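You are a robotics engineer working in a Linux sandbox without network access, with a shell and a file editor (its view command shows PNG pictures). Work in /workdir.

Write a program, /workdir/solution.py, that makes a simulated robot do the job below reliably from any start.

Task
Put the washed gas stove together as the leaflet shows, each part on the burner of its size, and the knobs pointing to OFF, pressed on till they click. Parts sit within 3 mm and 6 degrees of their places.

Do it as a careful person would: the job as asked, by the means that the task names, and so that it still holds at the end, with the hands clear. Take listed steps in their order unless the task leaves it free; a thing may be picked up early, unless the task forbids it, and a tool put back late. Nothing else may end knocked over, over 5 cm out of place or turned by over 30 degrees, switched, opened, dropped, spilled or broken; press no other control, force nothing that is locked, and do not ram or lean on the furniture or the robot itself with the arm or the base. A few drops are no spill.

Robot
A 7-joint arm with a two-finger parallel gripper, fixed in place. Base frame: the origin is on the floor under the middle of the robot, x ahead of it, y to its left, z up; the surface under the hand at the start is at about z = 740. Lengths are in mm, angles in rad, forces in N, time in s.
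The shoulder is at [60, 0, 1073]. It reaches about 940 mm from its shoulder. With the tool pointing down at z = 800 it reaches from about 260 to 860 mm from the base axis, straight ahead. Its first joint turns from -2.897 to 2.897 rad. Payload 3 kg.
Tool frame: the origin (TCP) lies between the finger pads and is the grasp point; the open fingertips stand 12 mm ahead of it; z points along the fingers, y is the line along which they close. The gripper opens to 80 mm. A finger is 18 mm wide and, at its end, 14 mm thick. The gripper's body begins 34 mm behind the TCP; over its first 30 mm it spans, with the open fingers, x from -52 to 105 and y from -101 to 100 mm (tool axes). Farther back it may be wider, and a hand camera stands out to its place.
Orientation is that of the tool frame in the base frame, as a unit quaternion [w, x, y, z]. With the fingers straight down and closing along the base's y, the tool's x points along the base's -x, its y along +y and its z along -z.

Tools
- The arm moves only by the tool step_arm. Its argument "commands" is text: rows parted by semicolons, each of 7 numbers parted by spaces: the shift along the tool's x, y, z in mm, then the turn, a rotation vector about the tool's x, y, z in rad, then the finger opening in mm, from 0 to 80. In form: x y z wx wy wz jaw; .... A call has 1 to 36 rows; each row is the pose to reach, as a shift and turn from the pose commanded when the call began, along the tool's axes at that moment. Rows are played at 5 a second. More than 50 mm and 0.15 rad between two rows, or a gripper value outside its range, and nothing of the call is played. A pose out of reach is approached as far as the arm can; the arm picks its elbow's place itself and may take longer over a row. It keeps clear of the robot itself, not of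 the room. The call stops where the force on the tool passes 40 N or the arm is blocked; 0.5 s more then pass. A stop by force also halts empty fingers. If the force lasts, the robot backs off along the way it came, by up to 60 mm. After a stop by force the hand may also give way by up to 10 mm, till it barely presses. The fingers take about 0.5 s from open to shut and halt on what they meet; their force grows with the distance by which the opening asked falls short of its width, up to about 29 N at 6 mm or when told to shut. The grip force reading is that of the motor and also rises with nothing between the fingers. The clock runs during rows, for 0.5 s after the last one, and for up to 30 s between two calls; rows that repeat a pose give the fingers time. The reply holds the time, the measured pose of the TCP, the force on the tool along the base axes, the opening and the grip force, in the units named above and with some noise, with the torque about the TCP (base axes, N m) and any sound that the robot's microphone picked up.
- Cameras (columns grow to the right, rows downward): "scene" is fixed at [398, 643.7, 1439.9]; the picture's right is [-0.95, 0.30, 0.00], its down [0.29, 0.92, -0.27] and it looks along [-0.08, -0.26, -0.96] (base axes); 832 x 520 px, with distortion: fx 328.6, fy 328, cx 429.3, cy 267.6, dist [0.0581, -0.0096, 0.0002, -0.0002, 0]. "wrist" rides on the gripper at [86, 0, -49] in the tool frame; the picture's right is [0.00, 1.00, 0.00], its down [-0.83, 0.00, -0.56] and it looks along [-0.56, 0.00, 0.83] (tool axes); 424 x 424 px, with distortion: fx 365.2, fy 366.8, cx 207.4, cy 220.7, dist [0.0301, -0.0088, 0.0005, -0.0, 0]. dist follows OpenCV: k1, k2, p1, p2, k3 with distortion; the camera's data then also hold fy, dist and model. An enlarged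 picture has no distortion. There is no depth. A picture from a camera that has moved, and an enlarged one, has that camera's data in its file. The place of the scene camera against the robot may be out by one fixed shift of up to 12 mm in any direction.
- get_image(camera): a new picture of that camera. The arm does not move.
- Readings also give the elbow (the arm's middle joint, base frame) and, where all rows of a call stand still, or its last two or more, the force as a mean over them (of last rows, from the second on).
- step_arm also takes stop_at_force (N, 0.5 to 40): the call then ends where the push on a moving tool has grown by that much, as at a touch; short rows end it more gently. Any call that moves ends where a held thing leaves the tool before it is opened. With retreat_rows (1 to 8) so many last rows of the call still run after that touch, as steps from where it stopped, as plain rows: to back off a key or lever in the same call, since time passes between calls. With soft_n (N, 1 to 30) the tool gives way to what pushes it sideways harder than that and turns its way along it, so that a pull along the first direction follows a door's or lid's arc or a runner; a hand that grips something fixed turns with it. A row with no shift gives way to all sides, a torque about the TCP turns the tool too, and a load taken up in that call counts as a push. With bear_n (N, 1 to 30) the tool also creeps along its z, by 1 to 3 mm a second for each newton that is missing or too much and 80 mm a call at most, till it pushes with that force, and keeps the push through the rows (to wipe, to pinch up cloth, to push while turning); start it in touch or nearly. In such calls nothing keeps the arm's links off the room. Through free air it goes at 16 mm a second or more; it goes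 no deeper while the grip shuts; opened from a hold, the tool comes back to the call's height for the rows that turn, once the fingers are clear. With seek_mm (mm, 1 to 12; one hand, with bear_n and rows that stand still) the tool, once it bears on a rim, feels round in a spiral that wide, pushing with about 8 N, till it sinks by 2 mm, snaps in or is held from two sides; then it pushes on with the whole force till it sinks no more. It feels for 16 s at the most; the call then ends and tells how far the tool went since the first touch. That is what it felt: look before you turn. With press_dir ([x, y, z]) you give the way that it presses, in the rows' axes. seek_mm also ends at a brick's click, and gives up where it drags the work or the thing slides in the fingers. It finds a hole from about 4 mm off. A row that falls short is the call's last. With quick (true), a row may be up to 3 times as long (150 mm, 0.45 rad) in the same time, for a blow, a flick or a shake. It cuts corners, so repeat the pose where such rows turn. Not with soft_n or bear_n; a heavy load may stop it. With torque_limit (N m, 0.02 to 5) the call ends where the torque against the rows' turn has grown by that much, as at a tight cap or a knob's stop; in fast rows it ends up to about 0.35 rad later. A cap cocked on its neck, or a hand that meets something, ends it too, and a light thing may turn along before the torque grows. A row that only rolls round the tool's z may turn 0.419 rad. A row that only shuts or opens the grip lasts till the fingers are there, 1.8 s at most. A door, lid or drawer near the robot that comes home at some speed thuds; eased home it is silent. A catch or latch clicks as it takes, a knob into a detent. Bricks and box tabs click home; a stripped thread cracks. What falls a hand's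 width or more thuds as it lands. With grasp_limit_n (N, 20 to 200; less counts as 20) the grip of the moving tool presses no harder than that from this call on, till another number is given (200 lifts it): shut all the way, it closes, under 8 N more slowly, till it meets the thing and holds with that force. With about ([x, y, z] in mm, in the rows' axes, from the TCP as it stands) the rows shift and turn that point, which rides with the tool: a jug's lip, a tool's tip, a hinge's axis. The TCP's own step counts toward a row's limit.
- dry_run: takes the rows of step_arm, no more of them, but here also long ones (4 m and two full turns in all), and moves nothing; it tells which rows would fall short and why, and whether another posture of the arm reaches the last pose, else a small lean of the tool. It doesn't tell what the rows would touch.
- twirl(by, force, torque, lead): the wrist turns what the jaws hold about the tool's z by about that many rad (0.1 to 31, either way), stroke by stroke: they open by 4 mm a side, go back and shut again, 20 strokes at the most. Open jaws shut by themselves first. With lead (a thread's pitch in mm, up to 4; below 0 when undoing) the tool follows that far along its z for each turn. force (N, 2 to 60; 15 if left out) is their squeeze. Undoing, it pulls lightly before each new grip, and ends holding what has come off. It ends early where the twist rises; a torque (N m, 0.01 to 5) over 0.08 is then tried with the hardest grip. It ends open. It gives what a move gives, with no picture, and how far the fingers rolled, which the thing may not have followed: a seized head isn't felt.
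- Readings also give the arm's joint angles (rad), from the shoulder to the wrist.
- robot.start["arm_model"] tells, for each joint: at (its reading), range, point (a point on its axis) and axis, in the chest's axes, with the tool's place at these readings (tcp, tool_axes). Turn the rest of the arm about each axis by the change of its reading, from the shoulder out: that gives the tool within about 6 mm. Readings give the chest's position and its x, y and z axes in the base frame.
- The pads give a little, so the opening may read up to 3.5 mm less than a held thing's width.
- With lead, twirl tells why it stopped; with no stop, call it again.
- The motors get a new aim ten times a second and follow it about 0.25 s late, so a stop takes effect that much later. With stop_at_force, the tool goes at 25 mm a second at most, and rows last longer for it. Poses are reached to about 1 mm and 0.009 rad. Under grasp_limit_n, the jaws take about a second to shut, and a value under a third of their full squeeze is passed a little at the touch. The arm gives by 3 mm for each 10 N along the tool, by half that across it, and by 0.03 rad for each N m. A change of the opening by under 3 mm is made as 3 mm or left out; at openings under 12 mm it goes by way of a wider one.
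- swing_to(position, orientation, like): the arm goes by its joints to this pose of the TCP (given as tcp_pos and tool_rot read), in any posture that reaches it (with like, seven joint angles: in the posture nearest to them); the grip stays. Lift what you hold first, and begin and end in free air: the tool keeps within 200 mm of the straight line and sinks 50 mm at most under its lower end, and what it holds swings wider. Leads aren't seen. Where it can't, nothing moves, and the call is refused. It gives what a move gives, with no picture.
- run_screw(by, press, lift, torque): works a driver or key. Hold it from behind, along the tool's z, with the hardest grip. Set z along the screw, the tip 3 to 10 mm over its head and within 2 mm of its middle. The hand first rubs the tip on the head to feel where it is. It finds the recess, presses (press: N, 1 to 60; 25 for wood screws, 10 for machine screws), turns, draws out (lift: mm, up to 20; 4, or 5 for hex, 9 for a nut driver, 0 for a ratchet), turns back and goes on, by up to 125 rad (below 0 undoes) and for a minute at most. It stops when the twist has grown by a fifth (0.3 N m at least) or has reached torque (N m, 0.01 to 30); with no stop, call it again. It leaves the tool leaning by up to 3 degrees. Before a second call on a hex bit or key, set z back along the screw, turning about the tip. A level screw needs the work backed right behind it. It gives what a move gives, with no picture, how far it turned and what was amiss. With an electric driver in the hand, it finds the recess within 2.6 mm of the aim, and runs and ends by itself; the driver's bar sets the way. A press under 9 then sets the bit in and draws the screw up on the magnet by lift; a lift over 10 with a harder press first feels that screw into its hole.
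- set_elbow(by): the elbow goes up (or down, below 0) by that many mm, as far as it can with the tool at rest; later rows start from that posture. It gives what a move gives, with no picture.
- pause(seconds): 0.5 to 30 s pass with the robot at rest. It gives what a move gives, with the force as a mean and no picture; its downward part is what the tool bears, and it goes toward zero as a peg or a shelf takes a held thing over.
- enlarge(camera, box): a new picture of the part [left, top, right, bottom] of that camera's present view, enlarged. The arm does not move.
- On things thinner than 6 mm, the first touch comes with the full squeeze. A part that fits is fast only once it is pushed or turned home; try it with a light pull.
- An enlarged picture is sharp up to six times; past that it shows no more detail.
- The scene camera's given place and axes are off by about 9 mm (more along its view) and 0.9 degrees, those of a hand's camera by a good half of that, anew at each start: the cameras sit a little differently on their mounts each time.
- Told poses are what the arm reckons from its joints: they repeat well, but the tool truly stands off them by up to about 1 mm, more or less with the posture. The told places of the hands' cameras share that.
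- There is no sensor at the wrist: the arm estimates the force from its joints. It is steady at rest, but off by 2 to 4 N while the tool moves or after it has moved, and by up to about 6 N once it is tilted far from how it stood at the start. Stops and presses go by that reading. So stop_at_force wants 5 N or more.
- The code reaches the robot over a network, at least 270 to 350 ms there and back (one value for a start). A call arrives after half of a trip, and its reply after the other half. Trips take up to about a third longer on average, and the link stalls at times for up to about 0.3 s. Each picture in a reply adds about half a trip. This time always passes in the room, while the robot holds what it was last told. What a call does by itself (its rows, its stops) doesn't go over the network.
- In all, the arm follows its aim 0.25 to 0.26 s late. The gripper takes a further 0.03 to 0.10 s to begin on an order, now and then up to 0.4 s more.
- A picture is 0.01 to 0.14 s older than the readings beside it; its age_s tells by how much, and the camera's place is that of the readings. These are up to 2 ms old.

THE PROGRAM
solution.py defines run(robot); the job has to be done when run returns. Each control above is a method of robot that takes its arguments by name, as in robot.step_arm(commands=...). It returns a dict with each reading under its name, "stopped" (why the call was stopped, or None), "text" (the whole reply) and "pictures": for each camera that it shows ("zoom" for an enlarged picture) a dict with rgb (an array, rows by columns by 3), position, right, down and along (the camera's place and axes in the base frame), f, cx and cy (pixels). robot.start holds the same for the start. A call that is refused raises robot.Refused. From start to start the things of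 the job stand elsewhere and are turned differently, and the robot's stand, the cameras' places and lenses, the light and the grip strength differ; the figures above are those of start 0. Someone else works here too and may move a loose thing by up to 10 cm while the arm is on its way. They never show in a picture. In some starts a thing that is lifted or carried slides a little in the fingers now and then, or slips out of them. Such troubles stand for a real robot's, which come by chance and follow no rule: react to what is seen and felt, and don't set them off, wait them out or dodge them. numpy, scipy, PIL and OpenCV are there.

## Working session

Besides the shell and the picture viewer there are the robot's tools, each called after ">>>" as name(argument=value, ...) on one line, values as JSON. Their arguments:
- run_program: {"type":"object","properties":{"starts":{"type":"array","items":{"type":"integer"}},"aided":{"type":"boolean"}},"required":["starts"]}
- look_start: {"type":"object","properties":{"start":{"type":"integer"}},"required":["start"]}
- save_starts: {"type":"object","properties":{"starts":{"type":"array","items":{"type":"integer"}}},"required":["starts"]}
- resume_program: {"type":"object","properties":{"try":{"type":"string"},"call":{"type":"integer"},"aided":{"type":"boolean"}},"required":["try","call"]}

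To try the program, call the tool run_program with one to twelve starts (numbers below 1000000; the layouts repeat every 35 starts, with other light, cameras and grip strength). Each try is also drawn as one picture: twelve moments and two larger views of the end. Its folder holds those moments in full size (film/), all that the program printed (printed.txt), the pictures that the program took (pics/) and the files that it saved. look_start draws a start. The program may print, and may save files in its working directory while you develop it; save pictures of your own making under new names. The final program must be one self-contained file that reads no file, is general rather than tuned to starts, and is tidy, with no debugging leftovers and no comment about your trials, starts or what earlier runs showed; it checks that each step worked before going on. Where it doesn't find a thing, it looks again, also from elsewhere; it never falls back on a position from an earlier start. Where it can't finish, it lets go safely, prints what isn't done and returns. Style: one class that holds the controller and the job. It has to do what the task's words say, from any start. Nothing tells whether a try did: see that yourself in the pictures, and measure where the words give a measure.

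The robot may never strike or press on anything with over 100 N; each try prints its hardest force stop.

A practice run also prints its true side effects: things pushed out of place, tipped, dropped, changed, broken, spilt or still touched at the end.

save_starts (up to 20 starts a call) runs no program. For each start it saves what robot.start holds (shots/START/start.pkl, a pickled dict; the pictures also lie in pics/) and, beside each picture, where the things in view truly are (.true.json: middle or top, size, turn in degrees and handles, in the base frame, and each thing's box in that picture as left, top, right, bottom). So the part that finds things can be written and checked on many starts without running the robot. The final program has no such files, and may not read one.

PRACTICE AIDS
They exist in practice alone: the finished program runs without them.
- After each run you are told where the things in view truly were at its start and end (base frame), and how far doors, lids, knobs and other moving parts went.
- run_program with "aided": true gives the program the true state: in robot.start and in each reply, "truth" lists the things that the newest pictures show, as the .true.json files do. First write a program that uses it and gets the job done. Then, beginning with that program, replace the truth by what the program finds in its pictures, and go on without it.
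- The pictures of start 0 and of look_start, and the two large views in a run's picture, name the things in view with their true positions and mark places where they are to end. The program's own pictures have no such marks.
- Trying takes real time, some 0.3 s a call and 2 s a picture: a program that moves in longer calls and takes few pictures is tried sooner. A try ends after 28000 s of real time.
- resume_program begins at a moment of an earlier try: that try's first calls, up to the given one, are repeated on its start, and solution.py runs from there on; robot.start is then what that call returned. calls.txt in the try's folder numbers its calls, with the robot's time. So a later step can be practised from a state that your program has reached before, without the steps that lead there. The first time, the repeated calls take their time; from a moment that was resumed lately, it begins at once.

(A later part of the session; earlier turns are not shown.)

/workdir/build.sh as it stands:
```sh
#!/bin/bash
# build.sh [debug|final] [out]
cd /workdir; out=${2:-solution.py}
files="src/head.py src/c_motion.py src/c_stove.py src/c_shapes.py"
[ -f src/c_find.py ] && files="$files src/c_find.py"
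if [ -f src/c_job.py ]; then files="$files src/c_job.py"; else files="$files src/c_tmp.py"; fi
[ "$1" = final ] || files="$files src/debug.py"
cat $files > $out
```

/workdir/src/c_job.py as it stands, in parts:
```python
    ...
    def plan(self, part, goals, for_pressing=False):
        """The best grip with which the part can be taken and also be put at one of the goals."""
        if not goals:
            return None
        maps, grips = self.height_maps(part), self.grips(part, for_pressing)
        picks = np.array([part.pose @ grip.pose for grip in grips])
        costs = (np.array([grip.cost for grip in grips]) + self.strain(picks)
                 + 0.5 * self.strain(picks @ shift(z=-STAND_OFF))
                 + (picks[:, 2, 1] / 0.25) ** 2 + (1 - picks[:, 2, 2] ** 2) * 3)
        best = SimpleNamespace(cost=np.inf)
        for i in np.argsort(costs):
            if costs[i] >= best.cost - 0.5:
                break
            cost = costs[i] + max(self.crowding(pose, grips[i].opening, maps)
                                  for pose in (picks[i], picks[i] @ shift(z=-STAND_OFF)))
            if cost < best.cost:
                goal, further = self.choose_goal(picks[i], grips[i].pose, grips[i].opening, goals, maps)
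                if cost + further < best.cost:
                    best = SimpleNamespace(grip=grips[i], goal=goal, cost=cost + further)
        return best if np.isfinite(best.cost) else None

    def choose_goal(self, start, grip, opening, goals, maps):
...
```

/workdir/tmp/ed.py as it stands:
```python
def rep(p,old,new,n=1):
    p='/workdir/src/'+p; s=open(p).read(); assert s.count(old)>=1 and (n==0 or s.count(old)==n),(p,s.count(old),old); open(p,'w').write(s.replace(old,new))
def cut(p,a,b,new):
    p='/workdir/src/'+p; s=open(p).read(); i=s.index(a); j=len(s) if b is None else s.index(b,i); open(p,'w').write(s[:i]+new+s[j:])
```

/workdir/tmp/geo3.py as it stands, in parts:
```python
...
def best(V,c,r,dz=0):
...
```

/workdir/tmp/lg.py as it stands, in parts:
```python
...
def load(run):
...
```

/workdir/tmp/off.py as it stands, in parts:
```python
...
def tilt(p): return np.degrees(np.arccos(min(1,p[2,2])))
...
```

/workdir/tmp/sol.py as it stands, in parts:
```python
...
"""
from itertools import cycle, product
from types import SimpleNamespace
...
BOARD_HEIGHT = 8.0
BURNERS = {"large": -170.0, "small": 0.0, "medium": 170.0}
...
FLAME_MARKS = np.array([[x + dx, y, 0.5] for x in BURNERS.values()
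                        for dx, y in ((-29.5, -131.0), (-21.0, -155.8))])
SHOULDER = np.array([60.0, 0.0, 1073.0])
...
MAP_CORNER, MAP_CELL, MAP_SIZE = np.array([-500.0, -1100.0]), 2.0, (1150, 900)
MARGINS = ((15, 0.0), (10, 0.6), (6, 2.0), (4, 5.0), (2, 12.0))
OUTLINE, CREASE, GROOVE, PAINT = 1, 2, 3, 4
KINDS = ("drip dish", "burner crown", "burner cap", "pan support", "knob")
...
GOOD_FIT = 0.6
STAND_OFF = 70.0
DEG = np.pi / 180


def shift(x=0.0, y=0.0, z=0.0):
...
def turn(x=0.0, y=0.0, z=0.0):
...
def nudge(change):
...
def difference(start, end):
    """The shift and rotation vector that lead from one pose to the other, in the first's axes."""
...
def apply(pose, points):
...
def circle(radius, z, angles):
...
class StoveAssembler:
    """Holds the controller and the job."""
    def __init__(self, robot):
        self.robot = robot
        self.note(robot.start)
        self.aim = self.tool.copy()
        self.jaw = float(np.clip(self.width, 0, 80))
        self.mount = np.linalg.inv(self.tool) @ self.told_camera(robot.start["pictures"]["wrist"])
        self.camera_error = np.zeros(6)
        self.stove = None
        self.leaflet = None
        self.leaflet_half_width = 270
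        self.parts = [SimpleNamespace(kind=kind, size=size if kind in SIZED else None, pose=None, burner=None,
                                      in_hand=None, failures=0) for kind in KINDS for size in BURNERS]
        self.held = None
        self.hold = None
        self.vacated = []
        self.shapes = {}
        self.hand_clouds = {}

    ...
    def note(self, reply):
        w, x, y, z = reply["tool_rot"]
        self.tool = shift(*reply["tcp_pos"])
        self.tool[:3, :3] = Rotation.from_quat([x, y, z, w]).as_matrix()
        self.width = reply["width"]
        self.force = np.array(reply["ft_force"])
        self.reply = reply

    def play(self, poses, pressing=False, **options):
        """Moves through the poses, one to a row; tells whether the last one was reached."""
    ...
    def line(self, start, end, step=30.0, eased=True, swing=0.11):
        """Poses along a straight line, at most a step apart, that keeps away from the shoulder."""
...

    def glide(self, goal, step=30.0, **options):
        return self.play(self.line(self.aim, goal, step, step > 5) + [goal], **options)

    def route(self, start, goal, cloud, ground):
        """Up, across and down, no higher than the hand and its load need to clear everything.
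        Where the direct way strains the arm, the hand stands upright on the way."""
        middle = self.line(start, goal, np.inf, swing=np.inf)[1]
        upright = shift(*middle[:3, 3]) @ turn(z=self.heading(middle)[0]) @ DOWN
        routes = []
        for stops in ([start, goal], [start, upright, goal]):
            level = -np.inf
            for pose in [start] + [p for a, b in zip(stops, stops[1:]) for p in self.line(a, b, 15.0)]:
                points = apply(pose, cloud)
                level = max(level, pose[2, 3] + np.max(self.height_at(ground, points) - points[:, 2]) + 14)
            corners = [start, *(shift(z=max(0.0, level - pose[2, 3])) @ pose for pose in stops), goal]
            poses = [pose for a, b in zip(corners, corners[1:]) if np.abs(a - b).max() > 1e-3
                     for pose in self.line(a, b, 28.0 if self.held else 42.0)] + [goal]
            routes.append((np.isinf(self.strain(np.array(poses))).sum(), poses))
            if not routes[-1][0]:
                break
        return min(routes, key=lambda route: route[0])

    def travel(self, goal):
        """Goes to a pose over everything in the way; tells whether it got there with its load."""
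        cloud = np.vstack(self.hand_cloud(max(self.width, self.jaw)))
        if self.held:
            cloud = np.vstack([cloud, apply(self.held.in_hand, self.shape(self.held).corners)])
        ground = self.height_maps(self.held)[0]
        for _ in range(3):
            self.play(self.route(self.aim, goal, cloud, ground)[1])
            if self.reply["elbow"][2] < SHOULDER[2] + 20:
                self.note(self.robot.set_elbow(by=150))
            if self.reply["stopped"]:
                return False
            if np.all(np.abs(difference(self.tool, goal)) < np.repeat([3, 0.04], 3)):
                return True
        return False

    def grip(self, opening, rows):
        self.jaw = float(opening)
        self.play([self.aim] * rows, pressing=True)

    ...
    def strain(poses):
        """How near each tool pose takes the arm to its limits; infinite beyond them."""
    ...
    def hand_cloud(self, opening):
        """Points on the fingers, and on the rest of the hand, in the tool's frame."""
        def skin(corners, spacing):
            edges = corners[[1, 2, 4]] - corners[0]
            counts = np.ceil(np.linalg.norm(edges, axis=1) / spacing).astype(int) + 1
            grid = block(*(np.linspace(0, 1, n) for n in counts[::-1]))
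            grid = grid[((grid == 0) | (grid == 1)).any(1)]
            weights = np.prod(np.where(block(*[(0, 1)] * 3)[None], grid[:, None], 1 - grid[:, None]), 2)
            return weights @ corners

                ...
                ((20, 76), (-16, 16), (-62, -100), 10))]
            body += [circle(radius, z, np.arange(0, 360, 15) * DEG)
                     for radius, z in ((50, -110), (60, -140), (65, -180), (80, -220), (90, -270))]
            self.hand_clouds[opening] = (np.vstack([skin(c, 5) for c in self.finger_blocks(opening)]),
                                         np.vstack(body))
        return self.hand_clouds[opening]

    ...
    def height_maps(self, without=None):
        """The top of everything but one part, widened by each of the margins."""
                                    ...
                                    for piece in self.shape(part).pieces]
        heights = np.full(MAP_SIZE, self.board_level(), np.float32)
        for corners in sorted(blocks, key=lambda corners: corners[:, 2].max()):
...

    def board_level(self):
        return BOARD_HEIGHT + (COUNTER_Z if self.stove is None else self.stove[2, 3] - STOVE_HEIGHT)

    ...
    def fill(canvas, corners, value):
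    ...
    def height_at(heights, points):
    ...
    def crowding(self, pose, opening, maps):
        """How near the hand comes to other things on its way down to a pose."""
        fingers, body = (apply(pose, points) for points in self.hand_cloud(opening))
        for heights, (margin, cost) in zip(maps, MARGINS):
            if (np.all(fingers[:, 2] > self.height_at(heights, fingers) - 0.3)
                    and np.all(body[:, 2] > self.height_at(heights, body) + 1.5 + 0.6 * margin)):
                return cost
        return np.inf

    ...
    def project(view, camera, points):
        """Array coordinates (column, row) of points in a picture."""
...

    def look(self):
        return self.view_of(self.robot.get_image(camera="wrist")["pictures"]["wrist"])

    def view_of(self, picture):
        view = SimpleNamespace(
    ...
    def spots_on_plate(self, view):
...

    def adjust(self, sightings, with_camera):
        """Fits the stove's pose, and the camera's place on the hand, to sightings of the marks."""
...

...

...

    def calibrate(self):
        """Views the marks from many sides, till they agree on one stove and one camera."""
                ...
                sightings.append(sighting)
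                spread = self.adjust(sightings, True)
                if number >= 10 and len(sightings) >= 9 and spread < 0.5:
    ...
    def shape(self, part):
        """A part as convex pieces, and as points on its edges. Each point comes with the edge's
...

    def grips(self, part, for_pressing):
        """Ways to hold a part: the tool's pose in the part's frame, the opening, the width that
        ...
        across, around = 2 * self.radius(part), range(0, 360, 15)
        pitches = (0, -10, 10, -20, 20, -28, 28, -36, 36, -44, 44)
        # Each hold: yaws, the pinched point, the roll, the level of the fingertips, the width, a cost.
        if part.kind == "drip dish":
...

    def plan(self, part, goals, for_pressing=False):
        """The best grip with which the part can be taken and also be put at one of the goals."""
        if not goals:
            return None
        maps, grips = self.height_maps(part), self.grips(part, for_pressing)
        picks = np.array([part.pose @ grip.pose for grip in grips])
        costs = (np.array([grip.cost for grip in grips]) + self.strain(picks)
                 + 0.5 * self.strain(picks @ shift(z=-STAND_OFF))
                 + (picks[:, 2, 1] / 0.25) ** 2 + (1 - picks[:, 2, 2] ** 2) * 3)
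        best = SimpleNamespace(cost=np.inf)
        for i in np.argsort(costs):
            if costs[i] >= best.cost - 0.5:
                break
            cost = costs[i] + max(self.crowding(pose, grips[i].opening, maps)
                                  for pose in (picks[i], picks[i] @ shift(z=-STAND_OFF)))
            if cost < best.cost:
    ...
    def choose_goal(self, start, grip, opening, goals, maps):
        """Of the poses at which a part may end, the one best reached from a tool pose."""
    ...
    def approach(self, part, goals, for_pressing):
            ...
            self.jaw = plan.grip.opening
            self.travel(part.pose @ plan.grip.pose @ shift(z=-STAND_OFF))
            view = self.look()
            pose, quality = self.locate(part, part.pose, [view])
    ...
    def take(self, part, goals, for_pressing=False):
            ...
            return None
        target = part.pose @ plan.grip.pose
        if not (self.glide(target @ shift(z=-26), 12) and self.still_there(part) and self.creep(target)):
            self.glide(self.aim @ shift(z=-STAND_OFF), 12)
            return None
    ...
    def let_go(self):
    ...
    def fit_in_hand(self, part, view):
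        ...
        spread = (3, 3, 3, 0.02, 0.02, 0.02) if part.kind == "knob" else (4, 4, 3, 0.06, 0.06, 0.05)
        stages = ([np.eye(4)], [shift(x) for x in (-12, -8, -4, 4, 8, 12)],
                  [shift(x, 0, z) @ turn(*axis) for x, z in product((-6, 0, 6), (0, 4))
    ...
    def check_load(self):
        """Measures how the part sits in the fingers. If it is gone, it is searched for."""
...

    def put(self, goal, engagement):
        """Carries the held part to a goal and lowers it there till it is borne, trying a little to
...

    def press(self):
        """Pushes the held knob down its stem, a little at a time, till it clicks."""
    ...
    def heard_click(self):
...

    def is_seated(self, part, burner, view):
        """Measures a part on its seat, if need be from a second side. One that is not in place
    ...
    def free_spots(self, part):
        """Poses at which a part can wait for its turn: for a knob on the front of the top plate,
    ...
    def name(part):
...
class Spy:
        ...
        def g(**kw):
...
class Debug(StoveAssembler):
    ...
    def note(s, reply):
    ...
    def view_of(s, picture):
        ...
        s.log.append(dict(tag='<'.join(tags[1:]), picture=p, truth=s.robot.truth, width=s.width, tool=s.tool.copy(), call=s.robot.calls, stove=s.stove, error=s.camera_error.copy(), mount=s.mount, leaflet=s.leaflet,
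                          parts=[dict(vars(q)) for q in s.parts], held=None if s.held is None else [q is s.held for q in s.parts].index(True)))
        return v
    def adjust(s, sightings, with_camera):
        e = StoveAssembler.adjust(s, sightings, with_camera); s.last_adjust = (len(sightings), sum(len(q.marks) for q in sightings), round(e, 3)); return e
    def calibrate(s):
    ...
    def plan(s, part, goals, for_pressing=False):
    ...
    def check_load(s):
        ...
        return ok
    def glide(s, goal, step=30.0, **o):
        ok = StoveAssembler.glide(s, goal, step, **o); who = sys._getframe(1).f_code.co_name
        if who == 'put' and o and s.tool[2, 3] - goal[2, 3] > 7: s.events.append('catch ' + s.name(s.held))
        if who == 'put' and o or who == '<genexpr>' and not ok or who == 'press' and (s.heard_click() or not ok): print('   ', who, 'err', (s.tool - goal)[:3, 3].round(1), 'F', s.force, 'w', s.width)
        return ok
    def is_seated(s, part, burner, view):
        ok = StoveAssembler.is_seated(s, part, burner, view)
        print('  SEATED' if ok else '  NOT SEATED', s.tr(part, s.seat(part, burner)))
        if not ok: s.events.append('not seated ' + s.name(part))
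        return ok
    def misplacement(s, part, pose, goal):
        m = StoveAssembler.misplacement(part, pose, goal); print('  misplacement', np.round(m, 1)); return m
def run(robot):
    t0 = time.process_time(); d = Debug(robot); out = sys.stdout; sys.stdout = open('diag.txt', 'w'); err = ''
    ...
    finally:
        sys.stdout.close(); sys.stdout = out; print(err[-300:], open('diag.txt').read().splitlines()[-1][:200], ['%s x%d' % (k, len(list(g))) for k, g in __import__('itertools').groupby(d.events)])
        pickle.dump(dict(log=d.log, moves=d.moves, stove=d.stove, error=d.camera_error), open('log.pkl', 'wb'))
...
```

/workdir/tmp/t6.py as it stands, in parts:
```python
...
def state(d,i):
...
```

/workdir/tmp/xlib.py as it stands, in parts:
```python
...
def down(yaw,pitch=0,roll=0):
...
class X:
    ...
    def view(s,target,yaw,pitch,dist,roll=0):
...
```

```bash
cd /workdir/tmp && cp -r ../src ../src_bak_c3 && cat > e1.py <<'E'
from ed import *
rep('c_motion.py','''        self.force = np.array(reply["ft_force"])
        self.reply = reply
''','''        self.reply = reply
''')
rep('debug.py',"'F', s.force,","'F', s.reply['ft_force'],")
cut('c_motion.py','    def travel(self, goal):','    def grip(self','''    def untwist(self, cloud, ground):
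        """Takes out the twist that the upper arm gathers on long ways, before that runs the first
        joint to its end."""
        if abs(self.reply["joint angles"][2]) > MOST_TWIST:
            self.note(self.robot.set_elbow(by=150))
        if abs(self.reply["joint angles"][2]) > MOST_TWIST:
            points = apply(self.aim, cloud) + circle(25, 0, np.arange(6) * np.pi / 3)[:, None]
            rise = max(0.0, np.max(self.height_at(ground, points) - points[..., 2]) + 60)
            if rise == 0 or self.glide(shift(z=rise) @ self.aim):
                _, lift, twist, elbow, _, bend, roll = self.reply["joint angles"]
                x, y, _ = self.tool[:3, 3] - 207 * self.tool[:3, 2] - SHOULDER
                posture = [float(np.arctan2(y, x)), float(lift * np.cos(twist)), 0.0, elbow, 0.0, bend, roll]
                with suppress(self.robot.Refused):
                    self.note(self.robot.swing_to(position=self.reply["tcp_pos"], orientation=self.reply["tool_rot"],
                                                  like=posture))
                    self.aim = self.tool.copy()

    def travel(self, goal):
        """Goes to a pose over everything in the way; tells whether it got there with its load."""
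        cloud = np.vstack(self.hand_cloud(max(self.width, self.jaw)))
        if self.held:
            cloud = np.vstack([cloud, apply(self.held.in_hand, self.shape(self.held).corners)])
        ground = self.height_maps(self.held)[0]
        for _ in range(3):
            self.untwist(cloud, ground)
            self.play(self.route(self.aim, goal, cloud, ground))
            if self.reply["stopped"]:
                return False
            if self.reply["elbow"][2] < SHOULDER[2] + 20:
                self.note(self.robot.set_elbow(by=150))
            if np.all(np.abs(difference(self.tool, goal)) < np.repeat([3, 0.04], 3)):
                return True
        return False

''')
rep('c_motion.py','return min(routes, key=lambda route: route[0])','return min(routes, key=lambda route: route[0])[1]')
rep('head.py','from itertools import','from contextlib import suppress\nfrom itertools import')
rep('head.py','STAND_OFF = 70.0\n','STAND_OFF = 70.0\nMOST_TWIST = 0.6\n')
rep('c_job.py','''        pitches = (0, -10, 10, -20, 20, -28, 28, -36, 36, -44, 44)
''','''        steep = (52, 60, 68) if part.pose[2, 2] < np.cos(10 * DEG) else ()
        pitches = [0, *(sign * pitch for pitch in (10, 20, 28, 36, 44, *steep) for sign in (-1, 1))]
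''')
rep('c_job.py','''stages = ([np.eye(4)], [shift(x) for''','''stages = ([np.eye(4)], [shift(z=z) for z in (3.5, 6)], [shift(x) for''')
rep('c_stove.py','''    def look(self):
        return self.view_of(self.robot.get_image(camera="wrist")["pictures"]["wrist"])
''','''    def look(self):
        self.last_view = self.view_of(self.robot.get_image(camera="wrist")["pictures"]["wrist"])
        return self.last_view
''')
rep('c_motion.py','''        self.stove = None
''','''        self.last_view = None
        self.stove = None
''')
cut('c_stove.py','    def adjust(self','    def calibrate','''    def mark_offset(self, view):
        """How far the marks in a close view stand from where the arm's reckoning has them."""
        offsets = (self.spots_on_plate(view)[1][:, None] - apply(self.stove, FLAME_MARKS)).reshape(-1, 3)
        offsets = offsets[np.linalg.norm(offsets, axis=1) < 3]
        return offsets.mean(0) * [1, 1, 0] if len(offsets) else np.zeros(3)

    def adjust(self, sightings):
        """Fits the stove's pose, and the camera's place on the hand, to sightings of the marks."""
        def unpack(x):
            return self.stove @ nudge([*x[:3], 0, 0, x[3]]), x[4:]

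        def misfit(x):
            stove, error = unpack(x)
            marks = apply(stove, FLAME_MARKS)
            gaps = [self.project(s.view, s.view.told @ nudge(error), marks[s.marks]) - s.pixels for s in sightings]
            return np.r_[np.vstack(gaps).ravel(), error * 0.3 / np.repeat([8, 0.01], 3)]

        start = np.r_[np.zeros(4), self.camera_error]
        for loss, scale in (("soft_l1", 2.0), ("cauchy", 0.6)):
            fit = least_squares(misfit, start, loss=loss, f_scale=scale, x_scale="jac")
            start = fit.x
        self.stove, self.camera_error = unpack(start)
        return np.median(np.abs(fit.fun))

''')
rep('c_stove.py','self.adjust(sightings, True)','self.adjust(sightings)')
rep('debug.py','def adjust(s, sightings, with_camera):','def adjust(s, sightings):')
rep('debug.py','adjust(s, sightings, with_camera);','adjust(s, sightings);')
E
python e1.py && ../build.sh debug tmp/sol.py && OMP_NUM_THREADS=1 python - <<'E'
from t6 import *
np.set_printoptions(suppress=True,precision=2,linewidth=200)
d=load('018_start18'); L=d['log']
for k in (-1,-2,-3,-4,22):
    a,v,l=state(d,k%len(L)); part=[p for p in a.parts if p.kind=='knob' and p.pose is not None and p.pose[0,3]>890 and p.pose[1,3]>150]
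    if not part: print(k,'none',[p.pose[:3,3] for p in a.parts if p.kind=='knob' and p.pose is not None]); continue
    part=part[0]; t=time.time(); p=a.plan(part,a.free_spots(part)); print(k,part.pose[:3,3],part.pose[:3,2],tilt(part.pose),time.time()-t, p and (p.cost,p.grip.width,p.grip.cost,(part.pose@p.grip.pose)[:3,2],(p.goal@p.grip.pose)[:3,2]))
    maps,grips=a.height_maps(part),a.grips(part,False)
    picks=np.array([part.pose@g.pose for g in grips]); s=a.strain(picks); s2=a.strain(picks@shift(z=-70))
    print([(grips[i].width,round(grips[i].cost,1),round(s[i],1),round(s2[i],1),a.crowding(picks[i],grips[i].opening,maps)) for i in np.flatnonzero(np.isfinite(s))[:12]])
E
```

```text
-1 [901.6  195.79 747.4 ] [0.31 0.29 0.91] 24.94564603429452 0.2665407657623291 (np.float64(19.516333737616865), 36.0, 9.760000000000002, array([ 0.47,  0.11, -0.87]), array([-0.56,  0.55, -0.62]))
[(11, 9.0, np.float64(3.8), np.float64(inf), inf), (36.0, 10.0, np.float64(4.0), np.float64(2.3), inf), (36.0, 10.0, np.float64(4.0), np.float64(2.3), inf), (36.0, 10.0, np.float64(4.1), np.float64(inf), inf), (36.0, 12.6, np.float64(5.0), np.float64(2.3), inf), (36.0, 12.6, np.float64(3.6), np.float64(2.3), inf), (36.0, 9.8, np.float64(2.7), np.float64(0.7), 5.0), (36.0, 9.8, np.float64(4.3), np.float64(2.7), 0.0), (36.0, 9.8, np.float64(2.7), np.float64(0.7), inf), (36.0, 9.8, np.float64(2.7), np.float64(1.1), 12.0), (36.0, 12.0, np.float64(3.5), np.float64(2.3), inf), (36.0, 12.0, np.float64(3.4), np.float64(2.4), inf)]
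-2 [906.85 197.51 742.08] [0.21 0.22 0.95] 18.033785878557204 0.14537930488586426 None
[(11, 9.0, np.float64(4.2), np.float64(2.2), inf), (36.0, 7.8, np.float64(5.0), np.float64(inf), inf), (36.0, 7.8, np.float64(4.4), np.float64(inf), inf), (36.0, 9.8, np.float64(3.4), np.float64(2.0), inf), (36.0, 9.8, np.float64(4.5), np.float64(inf), inf), (36.0, 9.8, np.float64(3.4), np.float64(2.0), inf), (36.0, 9.8, np.float64(3.9), np.float64(inf), inf), (36.0, 9.8, np.float64(3.2), np.float64(1.4), inf), (36.0, 12.0, np.float64(6.3), np.float64(2.2), inf), (36.0, 12.0, np.float64(3.9), np.float64(2.2), inf)]
-3 [906.66 195.92 741.96] [0.23 0.22 0.95] 18.789905624472652 0.1342325210571289 None
[(11, 9.0, np.float64(4.0), np.float64(2.2), inf), (36.0, 7.8, np.float64(4.7), np.float64(inf), inf), (36.0, 7.8, np.float64(4.2), np.float64(inf), inf), (36.0, 10.0, np.float64(4.3), np.float64(2.2), inf), (36.0, 9.8, np.float64(3.2), np.float64(1.8), inf), (36.0, 9.8, np.float64(4.1), np.float64(inf), inf), (36.0, 9.8, np.float64(3.2), np.float64(1.8), inf), (36.0, 9.8, np.float64(3.6), np.float64(inf), inf), (36.0, 12.0, np.float64(3.6), np.float64(2.2), inf)]
-4 [901.9  195.39 746.78] [0.31 0.29 0.91] 25.000460425749655 0.19990944862365723 (np.float64(19.61855342077954), 36.0, 9.760000000000002, array([ 0.47,  0.12, -0.88]), array([-0.4 ,  0.68, -0.62]))
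[(11, 9.0, np.float64(3.7), np.float64(inf), inf), (36.0, 10.0, np.float64(4.0), np.float64(2.4), inf), (36.0, 10.0, np.float64(4.0), np.float64(2.4), inf), (36.0, 10.0, np.float64(4.0), np.float64(inf), inf), (36.0, 12.6, np.float64(5.1), np.float64(2.2), inf), (36.0, 12.6, np.float64(3.6), np.float64(2.2), inf), (36.0, 9.8, np.float64(2.8), np.float64(0.7), 12.0), (36.0, 9.8, np.float64(4.8), np.float64(3.0), 0.0), (36.0, 9.8, np.float64(2.8), np.float64(0.7), inf), (36.0, 9.8, np.float64(2.8), np.float64(1.0), 12.0), (36.0, 12.0, np.float64(3.4), np.float64(2.2), inf), (36.0, 12.0, np.float64(3.5), np.float64(2.5), inf)]
22 [904.39 195.29 744.98] [0.24 0.23 0.94] 19.623148600773693 0.10217523574829102 None
[(11, 9.0, np.float64(3.6), np.float64(2.3), inf), (36.0, 7.8, np.float64(3.4), np.float64(1.5), inf), (36.0, 7.8, np.float64(3.9), np.float64(inf), inf), (36.0, 7.8, np.float64(3.4), np.float64(1.5), inf), (36.0, 7.8, np.float64(3.7), np.float64(inf), inf), (36.0, 10.0, np.float64(4.0), np.float64(2.2), inf), (36.0, 9.8, np.float64(2.7), np.float64(1.5), inf), (36.0, 9.8, np.float64(3.3), np.float64(inf), 2.0), (36.0, 9.8, np.float64(2.7), np.float64(1.5), inf), (36.0, 9.8, np.float64(3.2), np.float64(inf), inf), (36.0, 9.8, np.float64(2.8), np.float64(1.2), inf), (36.0, 12.0, np.float64(4.9), np.float64(inf), inf)]
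```

```bash
cd /workdir/tmp && cat > e2.py <<'E'
from ed import *
rep('head.py','MARGINS = ((15, 0.0), (10, 0.6), (6, 2.0), (4, 5.0), (2, 12.0))\n',
 '# Room kept round things, how far under the top of the boards the fingertips may go, and the cost of it.\nMARGINS = ((15, 0, 0.0), (10, 0, 0.6), (6, 0, 2.0), (4, 2, 5.0), (2, BOARD_HEIGHT, 12.0))\n')
cut('c_motion.py','        heights = np.full(MAP_SIZE','    def board_level','''        heights = np.zeros(MAP_SIZE, np.float32)
        for corners in sorted(blocks, key=lambda corners: corners[:, 2].max()):
            self.fill(heights, (corners[:, :2] - MAP_CORNER) / MAP_CELL, corners[:, 2].max())
        discs = (cv2.getStructuringElement(cv2.MORPH_ELLIPSE, (2 * int(margin / MAP_CELL) + 1,) * 2)
                 for margin, _, _ in MARGINS)
        return [cv2.max(cv2.dilate(heights, disc), float(self.board_level() - depth))
                for disc, (_, depth, _) in zip(discs, MARGINS)]

''')
rep('c_motion.py','''        for heights, (margin, cost) in zip(maps, MARGINS):
            if (np.all(fingers[:, 2] > self.height_at(heights, fingers) - 0.3)
                    and np.all(body[:, 2] > self.height_at(heights, body) + 1.5 + 0.6 * margin)):
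''','''        for heights, (margin, _, cost) in zip(maps, MARGINS):
            under_body = np.maximum(self.height_at(heights, body), self.board_level())
            if (np.all(fingers[:, 2] > self.height_at(heights, fingers) - 0.3)
                    and np.all(body[:, 2] > under_body + 1.5 + 0.6 * margin)):
''')
rep('c_motion.py','in_hand=None, failures=0) for kind in KINDS for size in BURNERS]','in_hand=None, failures=0, tried=[]) for kind in KINDS for size in BURNERS]')
rep('c_job.py','''                 + (picks[:, 2, 1] / 0.25) ** 2 + (1 - picks[:, 2, 2] ** 2) * 3)
''','''                 + (picks[:, 2, 1] / 0.25) ** 2 + (1 - picks[:, 2, 2] ** 2) * 3)
        for old in part.tried:
            costs += 1.5 * ((np.linalg.norm((picks - old)[:, :3, 3], axis=1) < 12)
                            & (np.abs(picks[:, :3, 1] @ old[:3, 1]) > 0.95))
''')
rep('c_job.py','''        """The best grip with which the part can be taken and also be put at one of the goals."""''',
'''        """The best grip with which the part can be taken and also be put at one of the goals.
        Grips that were tried in vain count as worse."""''')
rep('c_job.py','''            self.travel(part.pose @ plan.grip.pose @ shift(z=-STAND_OFF))
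''','''            if not self.travel(part.pose @ plan.grip.pose @ shift(z=-STAND_OFF)):
                part.tried.append(part.pose @ plan.grip.pose)
''')
rep('c_job.py','''        target = part.pose @ plan.grip.pose
        if not (self.glide''','''        target = part.pose @ plan.grip.pose
        part.tried.append(target)
        if not (self.glide''')
cut('c_job.py','    def put(self','    def press(self','''    def carry(self, goal):
        """Brings the held part to a pose; tells whether it is there and still held."""
        for _ in range(2):
            arrived = self.travel(goal @ np.linalg.inv(self.held.in_hand))
            if not self.check_load():
                break
            if arrived:
                return True
        return False

    def lower(self, goal, engagement):
        """Lowers the held part onto a goal till it is borne; returns how far above it stays."""
        part = self.held
        target = goal @ np.linalg.inv(part.in_hand)
        above, entry = shift(z=engagement + 6) @ target, shift(z=engagement + 3) @ target
        if self.play(self.line(self.aim, above, 4, False) + self.line(above, entry, 1.2, False) + [entry]):
            self.aim[:2, 3] += 0.7 * (self.tool - self.aim)[:2, 3]
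            self.play([entry] + self.line(entry, shift(z=-3) @ target, 0.8, False), stop_at_force=6)
        part.pose = self.tool @ part.in_hand
        return self.tool[2, 3] - target[2, 3]

    def put(self, goal, engagement):
        """Carries the held part to a goal and sets it down, trying a little to each side if it
        catches on the way in. Tells whether it rests there, still in the fingers."""
        part, hover = self.held, shift(z=engagement + 16) @ goal
        if not self.carry(hover):
            return False
        for offset in (np.zeros(3), *circle(1.4, 0, np.arange(0, 360, 90) * DEG),
                       *circle(2.8, 0, np.arange(30, 360, 60) * DEG)):
            if part.kind == "knob":
                offset = offset + self.mark_offset(self.last_view)
            if self.lower(shift(*offset) @ goal, engagement) < max(engagement / 2, 4) or not engagement:
                return True
            self.glide(hover @ np.linalg.inv(part.in_hand), 6)
            if not self.check_load():
                break
        return False

    def put_back(self):
        """Returns a part that is still held to where it was taken, or else sets it straight down."""
        part = self.held
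        if part and not self.put(self.hold.origin, 0) and self.held:
            self.glide(shift(z=self.board_level() - (self.tool @ part.in_hand)[2, 3]) @ self.aim, 1.0, stop_at_force=6)
            part.pose = self.tool @ part.in_hand
        if self.held:
            self.let_go()

''')
cut('debug.py','    def glide(s','    def is_seated','''    def glide(s, goal, step=30.0, **o):
        ok = StoveAssembler.glide(s, goal, step, **o); who = sys._getframe(1).f_code.co_name
        if who == '<genexpr>' and not ok or who == 'press' and (s.heard_click() or not ok): print('   ', who, 'err', (s.tool - goal)[:3, 3].round(1), 'F', s.reply['ft_force'], 'w', s.width)
        return ok
    def lower(s, goal, engagement):
        h = StoveAssembler.lower(s, goal, engagement); T = goal @ np.linalg.inv(s.held.in_hand)
        print('    put err', (s.tool - T)[:3, 3].round(1) + [0, 0, 3], 'entry', (s.moves[-2][1] - T)[:2, 3].round(1), 'F', s.reply['ft_force'], 'w', s.width)
        if h > 4: s.events.append('catch ' + s.name(s.held))
        return h
    def untwist(s, cloud, ground):
        q = s.reply['joint angles']; c = s.robot.calls; T = s.tool; StoveAssembler.untwist(s, cloud, ground)
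        if s.robot.calls > c: print('  untwist', c, s.robot.calls - c, np.array(q[:3]), '->', np.array(s.reply['joint angles'][:3]), (s.tool - T)[:3, 3].round())
''')
rep('debug.py',"parts=[dict(vars(q)) for q in s.parts]","parts=[dict(vars(q), tried=list(q.tried)) for q in s.parts]")
rep('debug.py',"print(err[-300:], open('diag.txt').read().splitlines()[-1][:200], ['%s x%d' % (k, len(list(g))) for k, g in __import__('itertools').groupby(d.events)])","print(err[-300:], open('diag.txt').read().splitlines()[-1][:200], ', '.join('%s x%d' % kv for kv in __import__('collections').Counter(d.events).items()).replace('burner ', '').replace('drip ', '').replace(' x1', ''))")
E
python e2.py && sed -i 's/a.parts=\[SimpleNamespace(\*\*p) for p in l\[.parts.\]\]/a.parts=[SimpleNamespace(**{"tried":[],**p}) for p in l["parts"]]/' t6.py && ../build.sh debug tmp/sol.py && OMP_NUM_THREADS=1 python - <<'E'
from t6 import *
np.set_printoptions(suppress=True,precision=2,linewidth=200)
d=load('018_start18'); L=d['log']
for k in (-1,-2,-3,-4,22):
    a,v,l=state(d,k%len(L)); part=[p for p in a.parts if p.kind=='knob' and p.pose is not None and p.pose[0,3]>890 and p.pose[1,3]>150]
    part=part[0]; t=time.time(); p=a.plan(part,a.free_spots(part)); print(k,part.pose[:3,3],part.pose[:3,2],tilt(part.pose),time.time()-t, p and (p.cost,p.grip.width,p.grip.cost,(part.pose@p.grip.pose)[:3,2],(p.goal@p.grip.pose)[:3,2]))
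t=time.time(); m=a.height_maps(); print(time.time()-t,m[0].dtype,m[0].min(),m[-1].min())
E
```

```text
-1 [901.6  195.79 747.4 ] [0.31 0.29 0.91] 24.94564603429452 0.3256714344024658 (np.float64(19.516333737616865), 36.0, 9.760000000000002, array([ 0.47,  0.11, -0.87]), array([-0.56,  0.55, -0.62]))
-2 [906.85 197.51 742.08] [0.21 0.22 0.95] 18.033785878557204 0.2276928424835205 None
-3 [906.66 195.92 741.96] [0.23 0.22 0.95] 18.789905624472652 0.22975873947143555 None
-4 [901.9  195.39 746.78] [0.31 0.29 0.91] 25.000460425749655 0.2900419235229492 (np.float64(19.61855342077954), 36.0, 9.760000000000002, array([ 0.47,  0.12, -0.88]), array([-0.4 ,  0.68, -0.62]))
22 [904.39 195.29 744.98] [0.24 0.23 0.94] 19.623148600773693 0.22955012321472168 None
0.08050894737243652 float32 748.2902 740.2902
```

```bash
cd /workdir/tmp && OMP_NUM_THREADS=1 python - <<'E'
from t6 import *
np.set_printoptions(suppress=True,precision=1,linewidth=200)
d=load('018_start18'); L=d['log']
a,v,l=state(d,len(L)-2); part=[p for p in a.parts if p.kind=='knob' and p.pose is not None and p.pose[0,3]>890 and p.pose[1,3]>150][0]
maps,grips=a.height_maps(part),a.grips(part,False)
picks=np.array([part.pose@g.pose for g in grips]); s=a.strain(picks); s2=a.strain(picks@shift(z=-70))
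inv=np.linalg.inv(a.stove); print('leaflet',apply(inv,a.leaflet[:3,3]))
for i in np.flatnonzero(np.isfinite(s)):
    f,b=(apply(picks[i],p) for p in a.hand_cloud(grips[i].opening)); gf=f[:,2]-a.height_at(maps[-1],f); gb=b[:,2]-a.height_at(maps[-1],b)
    print(grips[i].width,round(grips[i].cost,1),round(s[i],1),round(s2[i],1),'lean',round(np.degrees(np.arccos(-picks[i][2,2]))),'fing',gf.min().round(1),'body',gb.min().round(1),a.hand_cloud(grips[i].opening)[1][gb.argmin()],apply(inv,b[gb.argmin()]), a.crowding(picks[i],grips[i].opening,maps), a.choose_goal(picks[i],grips[i].pose,grips[i].opening,a.free_spots(part),maps)[1])
E
```

```text
leaflet [ 11.9 200.3 -66. ]
11 9.0 4.2 2.2 lean 42 fing 15.4 body -7.9 [106.  18. -43.] [299.1  65.4 -73.9] inf 0.31675809629783513
36.0 7.8 5.0 inf lean 36 fing -0.4 body 14.6 [ -43.3  -25.  -110. ] [261.2  89.9  14.6] inf 3.0876923076923077
36.0 7.8 4.4 inf lean 36 fing -0.4 body -52.1 [106.  18. -71.] [264.5  57.6 -52.1] inf 0.36
36.0 9.8 3.4 2.0 lean 39 fing 4.2 body -9.7 [-53.   -3.6 -80. ] [263.7 101.3  -9.7] inf 3.7199999999999998
36.0 9.8 4.5 inf lean 36 fing 7.1 body 22.0 [ -43.3  -25.  -110. ] [259.3  88.1  22. ] 5.0 3.0876923076923077
36.0 9.8 3.4 2.0 lean 39 fing 4.2 body -73.1 [106.  18. -43.] [250.6  87.5 -73.1] inf 1.2771428571428571
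36.0 9.8 3.9 inf lean 36 fing 7.1 body -44.7 [106.  18. -71.] [262.6  55.8 -44.7] inf 0.36
36.0 9.8 3.2 1.4 lean 34 fing 10.2 body 2.8 [106.  18. -43.] [297.3  57.4 -63.2] inf 0.3
36.0 12.0 6.3 2.2 lean 42 fing 10.4 body -5.5 [-28. -78. -75.] [240.8 104.8  -5.5] inf 3.562832295246617
36.0 12.0 3.9 2.2 lean 42 fing 10.4 body -12.2 [106.  18. -43.] [298.3  58.8 -78.2] inf 0.31360152601584784
```

```bash
cd /workdir/tmp && cat > e3.py <<'E'
from ed import *
rep('c_job.py','''    def grips(self, part, for_pressing):''','''    def grips(self, part, for_pressing, finely):''')
rep('c_job.py','''range(0, 360, 15)
        steep = (52, 60, 68) if part.pose[2, 2] < np.cos(10 * DEG) else ()
        pitches = [0, *(sign * pitch for pitch in (10, 20, 28, 36, 44, *steep) for sign in (-1, 1))]
''','''range(0, 360, 5 if finely else 15)
        pitches = range(-66, 67, 3) if finely else (0, -10, 10, -20, 20, -28, 28, -36, 36, -44, 44)
''')
cut('c_job.py','    def plan(self','        for old in part.tried','''    def plan(self, part, goals, for_pressing=False):
        """The best grip with which the part can be taken and also be put at one of the goals."""
        if not goals:
            return None
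        maps = self.height_maps(part)
        return (self.best_grip(part, self.grips(part, for_pressing, False), goals, maps)
                or self.best_grip(part, self.grips(part, for_pressing, True), goals, maps))

    def best_grip(self, part, grips, goals, maps):
        """Weighs grips by reach and room at both ends. Those that were tried in vain count as worse."""
        picks = np.array([part.pose @ grip.pose for grip in grips])
        costs = (np.array([grip.cost for grip in grips]) + self.strain(picks)
                 + 0.5 * self.strain(picks @ shift(z=-STAND_OFF))
                 + (picks[:, 2, 1] / 0.25) ** 2 + (1 - picks[:, 2, 2] ** 2) * 3)
''')
E
python e3.py && ../build.sh debug tmp/sol.py && OMP_NUM_THREADS=1 python - <<'E'
from t6 import *
np.set_printoptions(suppress=True,precision=2,linewidth=200)
d=load('018_start18'); L=d['log']
for k in (-1,-2,-3,-4,22,-5):
    a,v,l=state(d,k%len(L)); part=[p for p in a.parts if p.kind=='knob' and p.pose is not None and p.pose[0,3]>890 and p.pose[1,3]>150]
    part=part[0]
    if k==-5: part.pose=shift(909,196,758)@turn(-0.23,0.23,0)@turn(z=-55*DEG)@shift(z=-13.5)
    t=time.time(); p=a.plan(part,a.free_spots(part)); print(k,part.pose[:3,3],part.pose[:3,2],tilt(part.pose),time.time()-t, p and (p.cost,p.grip.width,p.grip.cost,(part.pose@p.grip.pose)[:3,2],(p.goal@p.grip.pose)[:3,2]))
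E
```

```text
-1 [901.6  195.79 747.4 ] [0.31 0.29 0.91] 24.94564603429452 0.4600353240966797 (np.float64(15.305726595568476), 36.0, 10.290000000000001, array([ 0.47,  0.19, -0.87]), array([-0.47,  0.66, -0.59]))
-2 [906.85 197.51 742.08] [0.21 0.22 0.95] 18.033785878557204 0.4948432445526123 (np.float64(22.265894414690052), 36.0, 8.76, array([ 0.55,  0.03, -0.84]), array([-0.48,  0.56, -0.67]))
-3 [906.66 195.92 741.96] [0.23 0.22 0.95] 18.789905624472652 0.46857452392578125 (np.float64(21.965154511145016), 36.0, 8.76, array([ 0.54,  0.02, -0.84]), array([-0.48,  0.56, -0.67]))
-4 [901.9  195.39 746.78] [0.31 0.29 0.91] 25.000460425749655 0.4769017696380615 (np.float64(15.330744182534328), 36.0, 10.290000000000001, array([ 0.46,  0.19, -0.87]), array([-0.47,  0.66, -0.59]))
22 [904.39 195.29 744.98] [0.24 0.23 0.94] 19.623148600773693 0.42841601371765137 (np.float64(15.079985903533995), 36.0, 8.76, array([ 0.51,  0.07, -0.86]), array([-0.72,  0.19, -0.67]))
-5 [905.95 192.95 745.21] [0.23 0.23 0.95] 18.636547744452102 0.5327510833740234 (np.float64(17.566670456028174), 36.0, 8.76, array([ 0.52,  0.08, -0.85]), array([-0.53,  0.52, -0.67]))
```

```bash
cd /workdir/tmp && cat > e4.py <<'E'
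from ed import *
rep('c_job.py','''        return (self.best_grip(part, self.grips(part, for_pressing, False), goals, maps)
                or self.best_grip(part, self.grips(part, for_pressing, True), goals, maps))
''','''        plan = self.best_grip(part, self.grips(part, for_pressing, False), goals, maps)
        if plan.cost > 12 and not for_pressing:
            finer = self.best_grip(part, self.grips(part, for_pressing, True), goals, maps)
            plan = min(plan, finer, key=lambda option: option.cost)
        return plan if np.isfinite(plan.cost) else None
''')
rep('c_job.py','''        return best if np.isfinite(best.cost) else None
''','''        return best
''')
E
python e4.py && cd .. && ./build.sh debug && python -c "import solution" && python -m pyflakes solution.py 2>/dev/null | head
```

```text
(no output)
```

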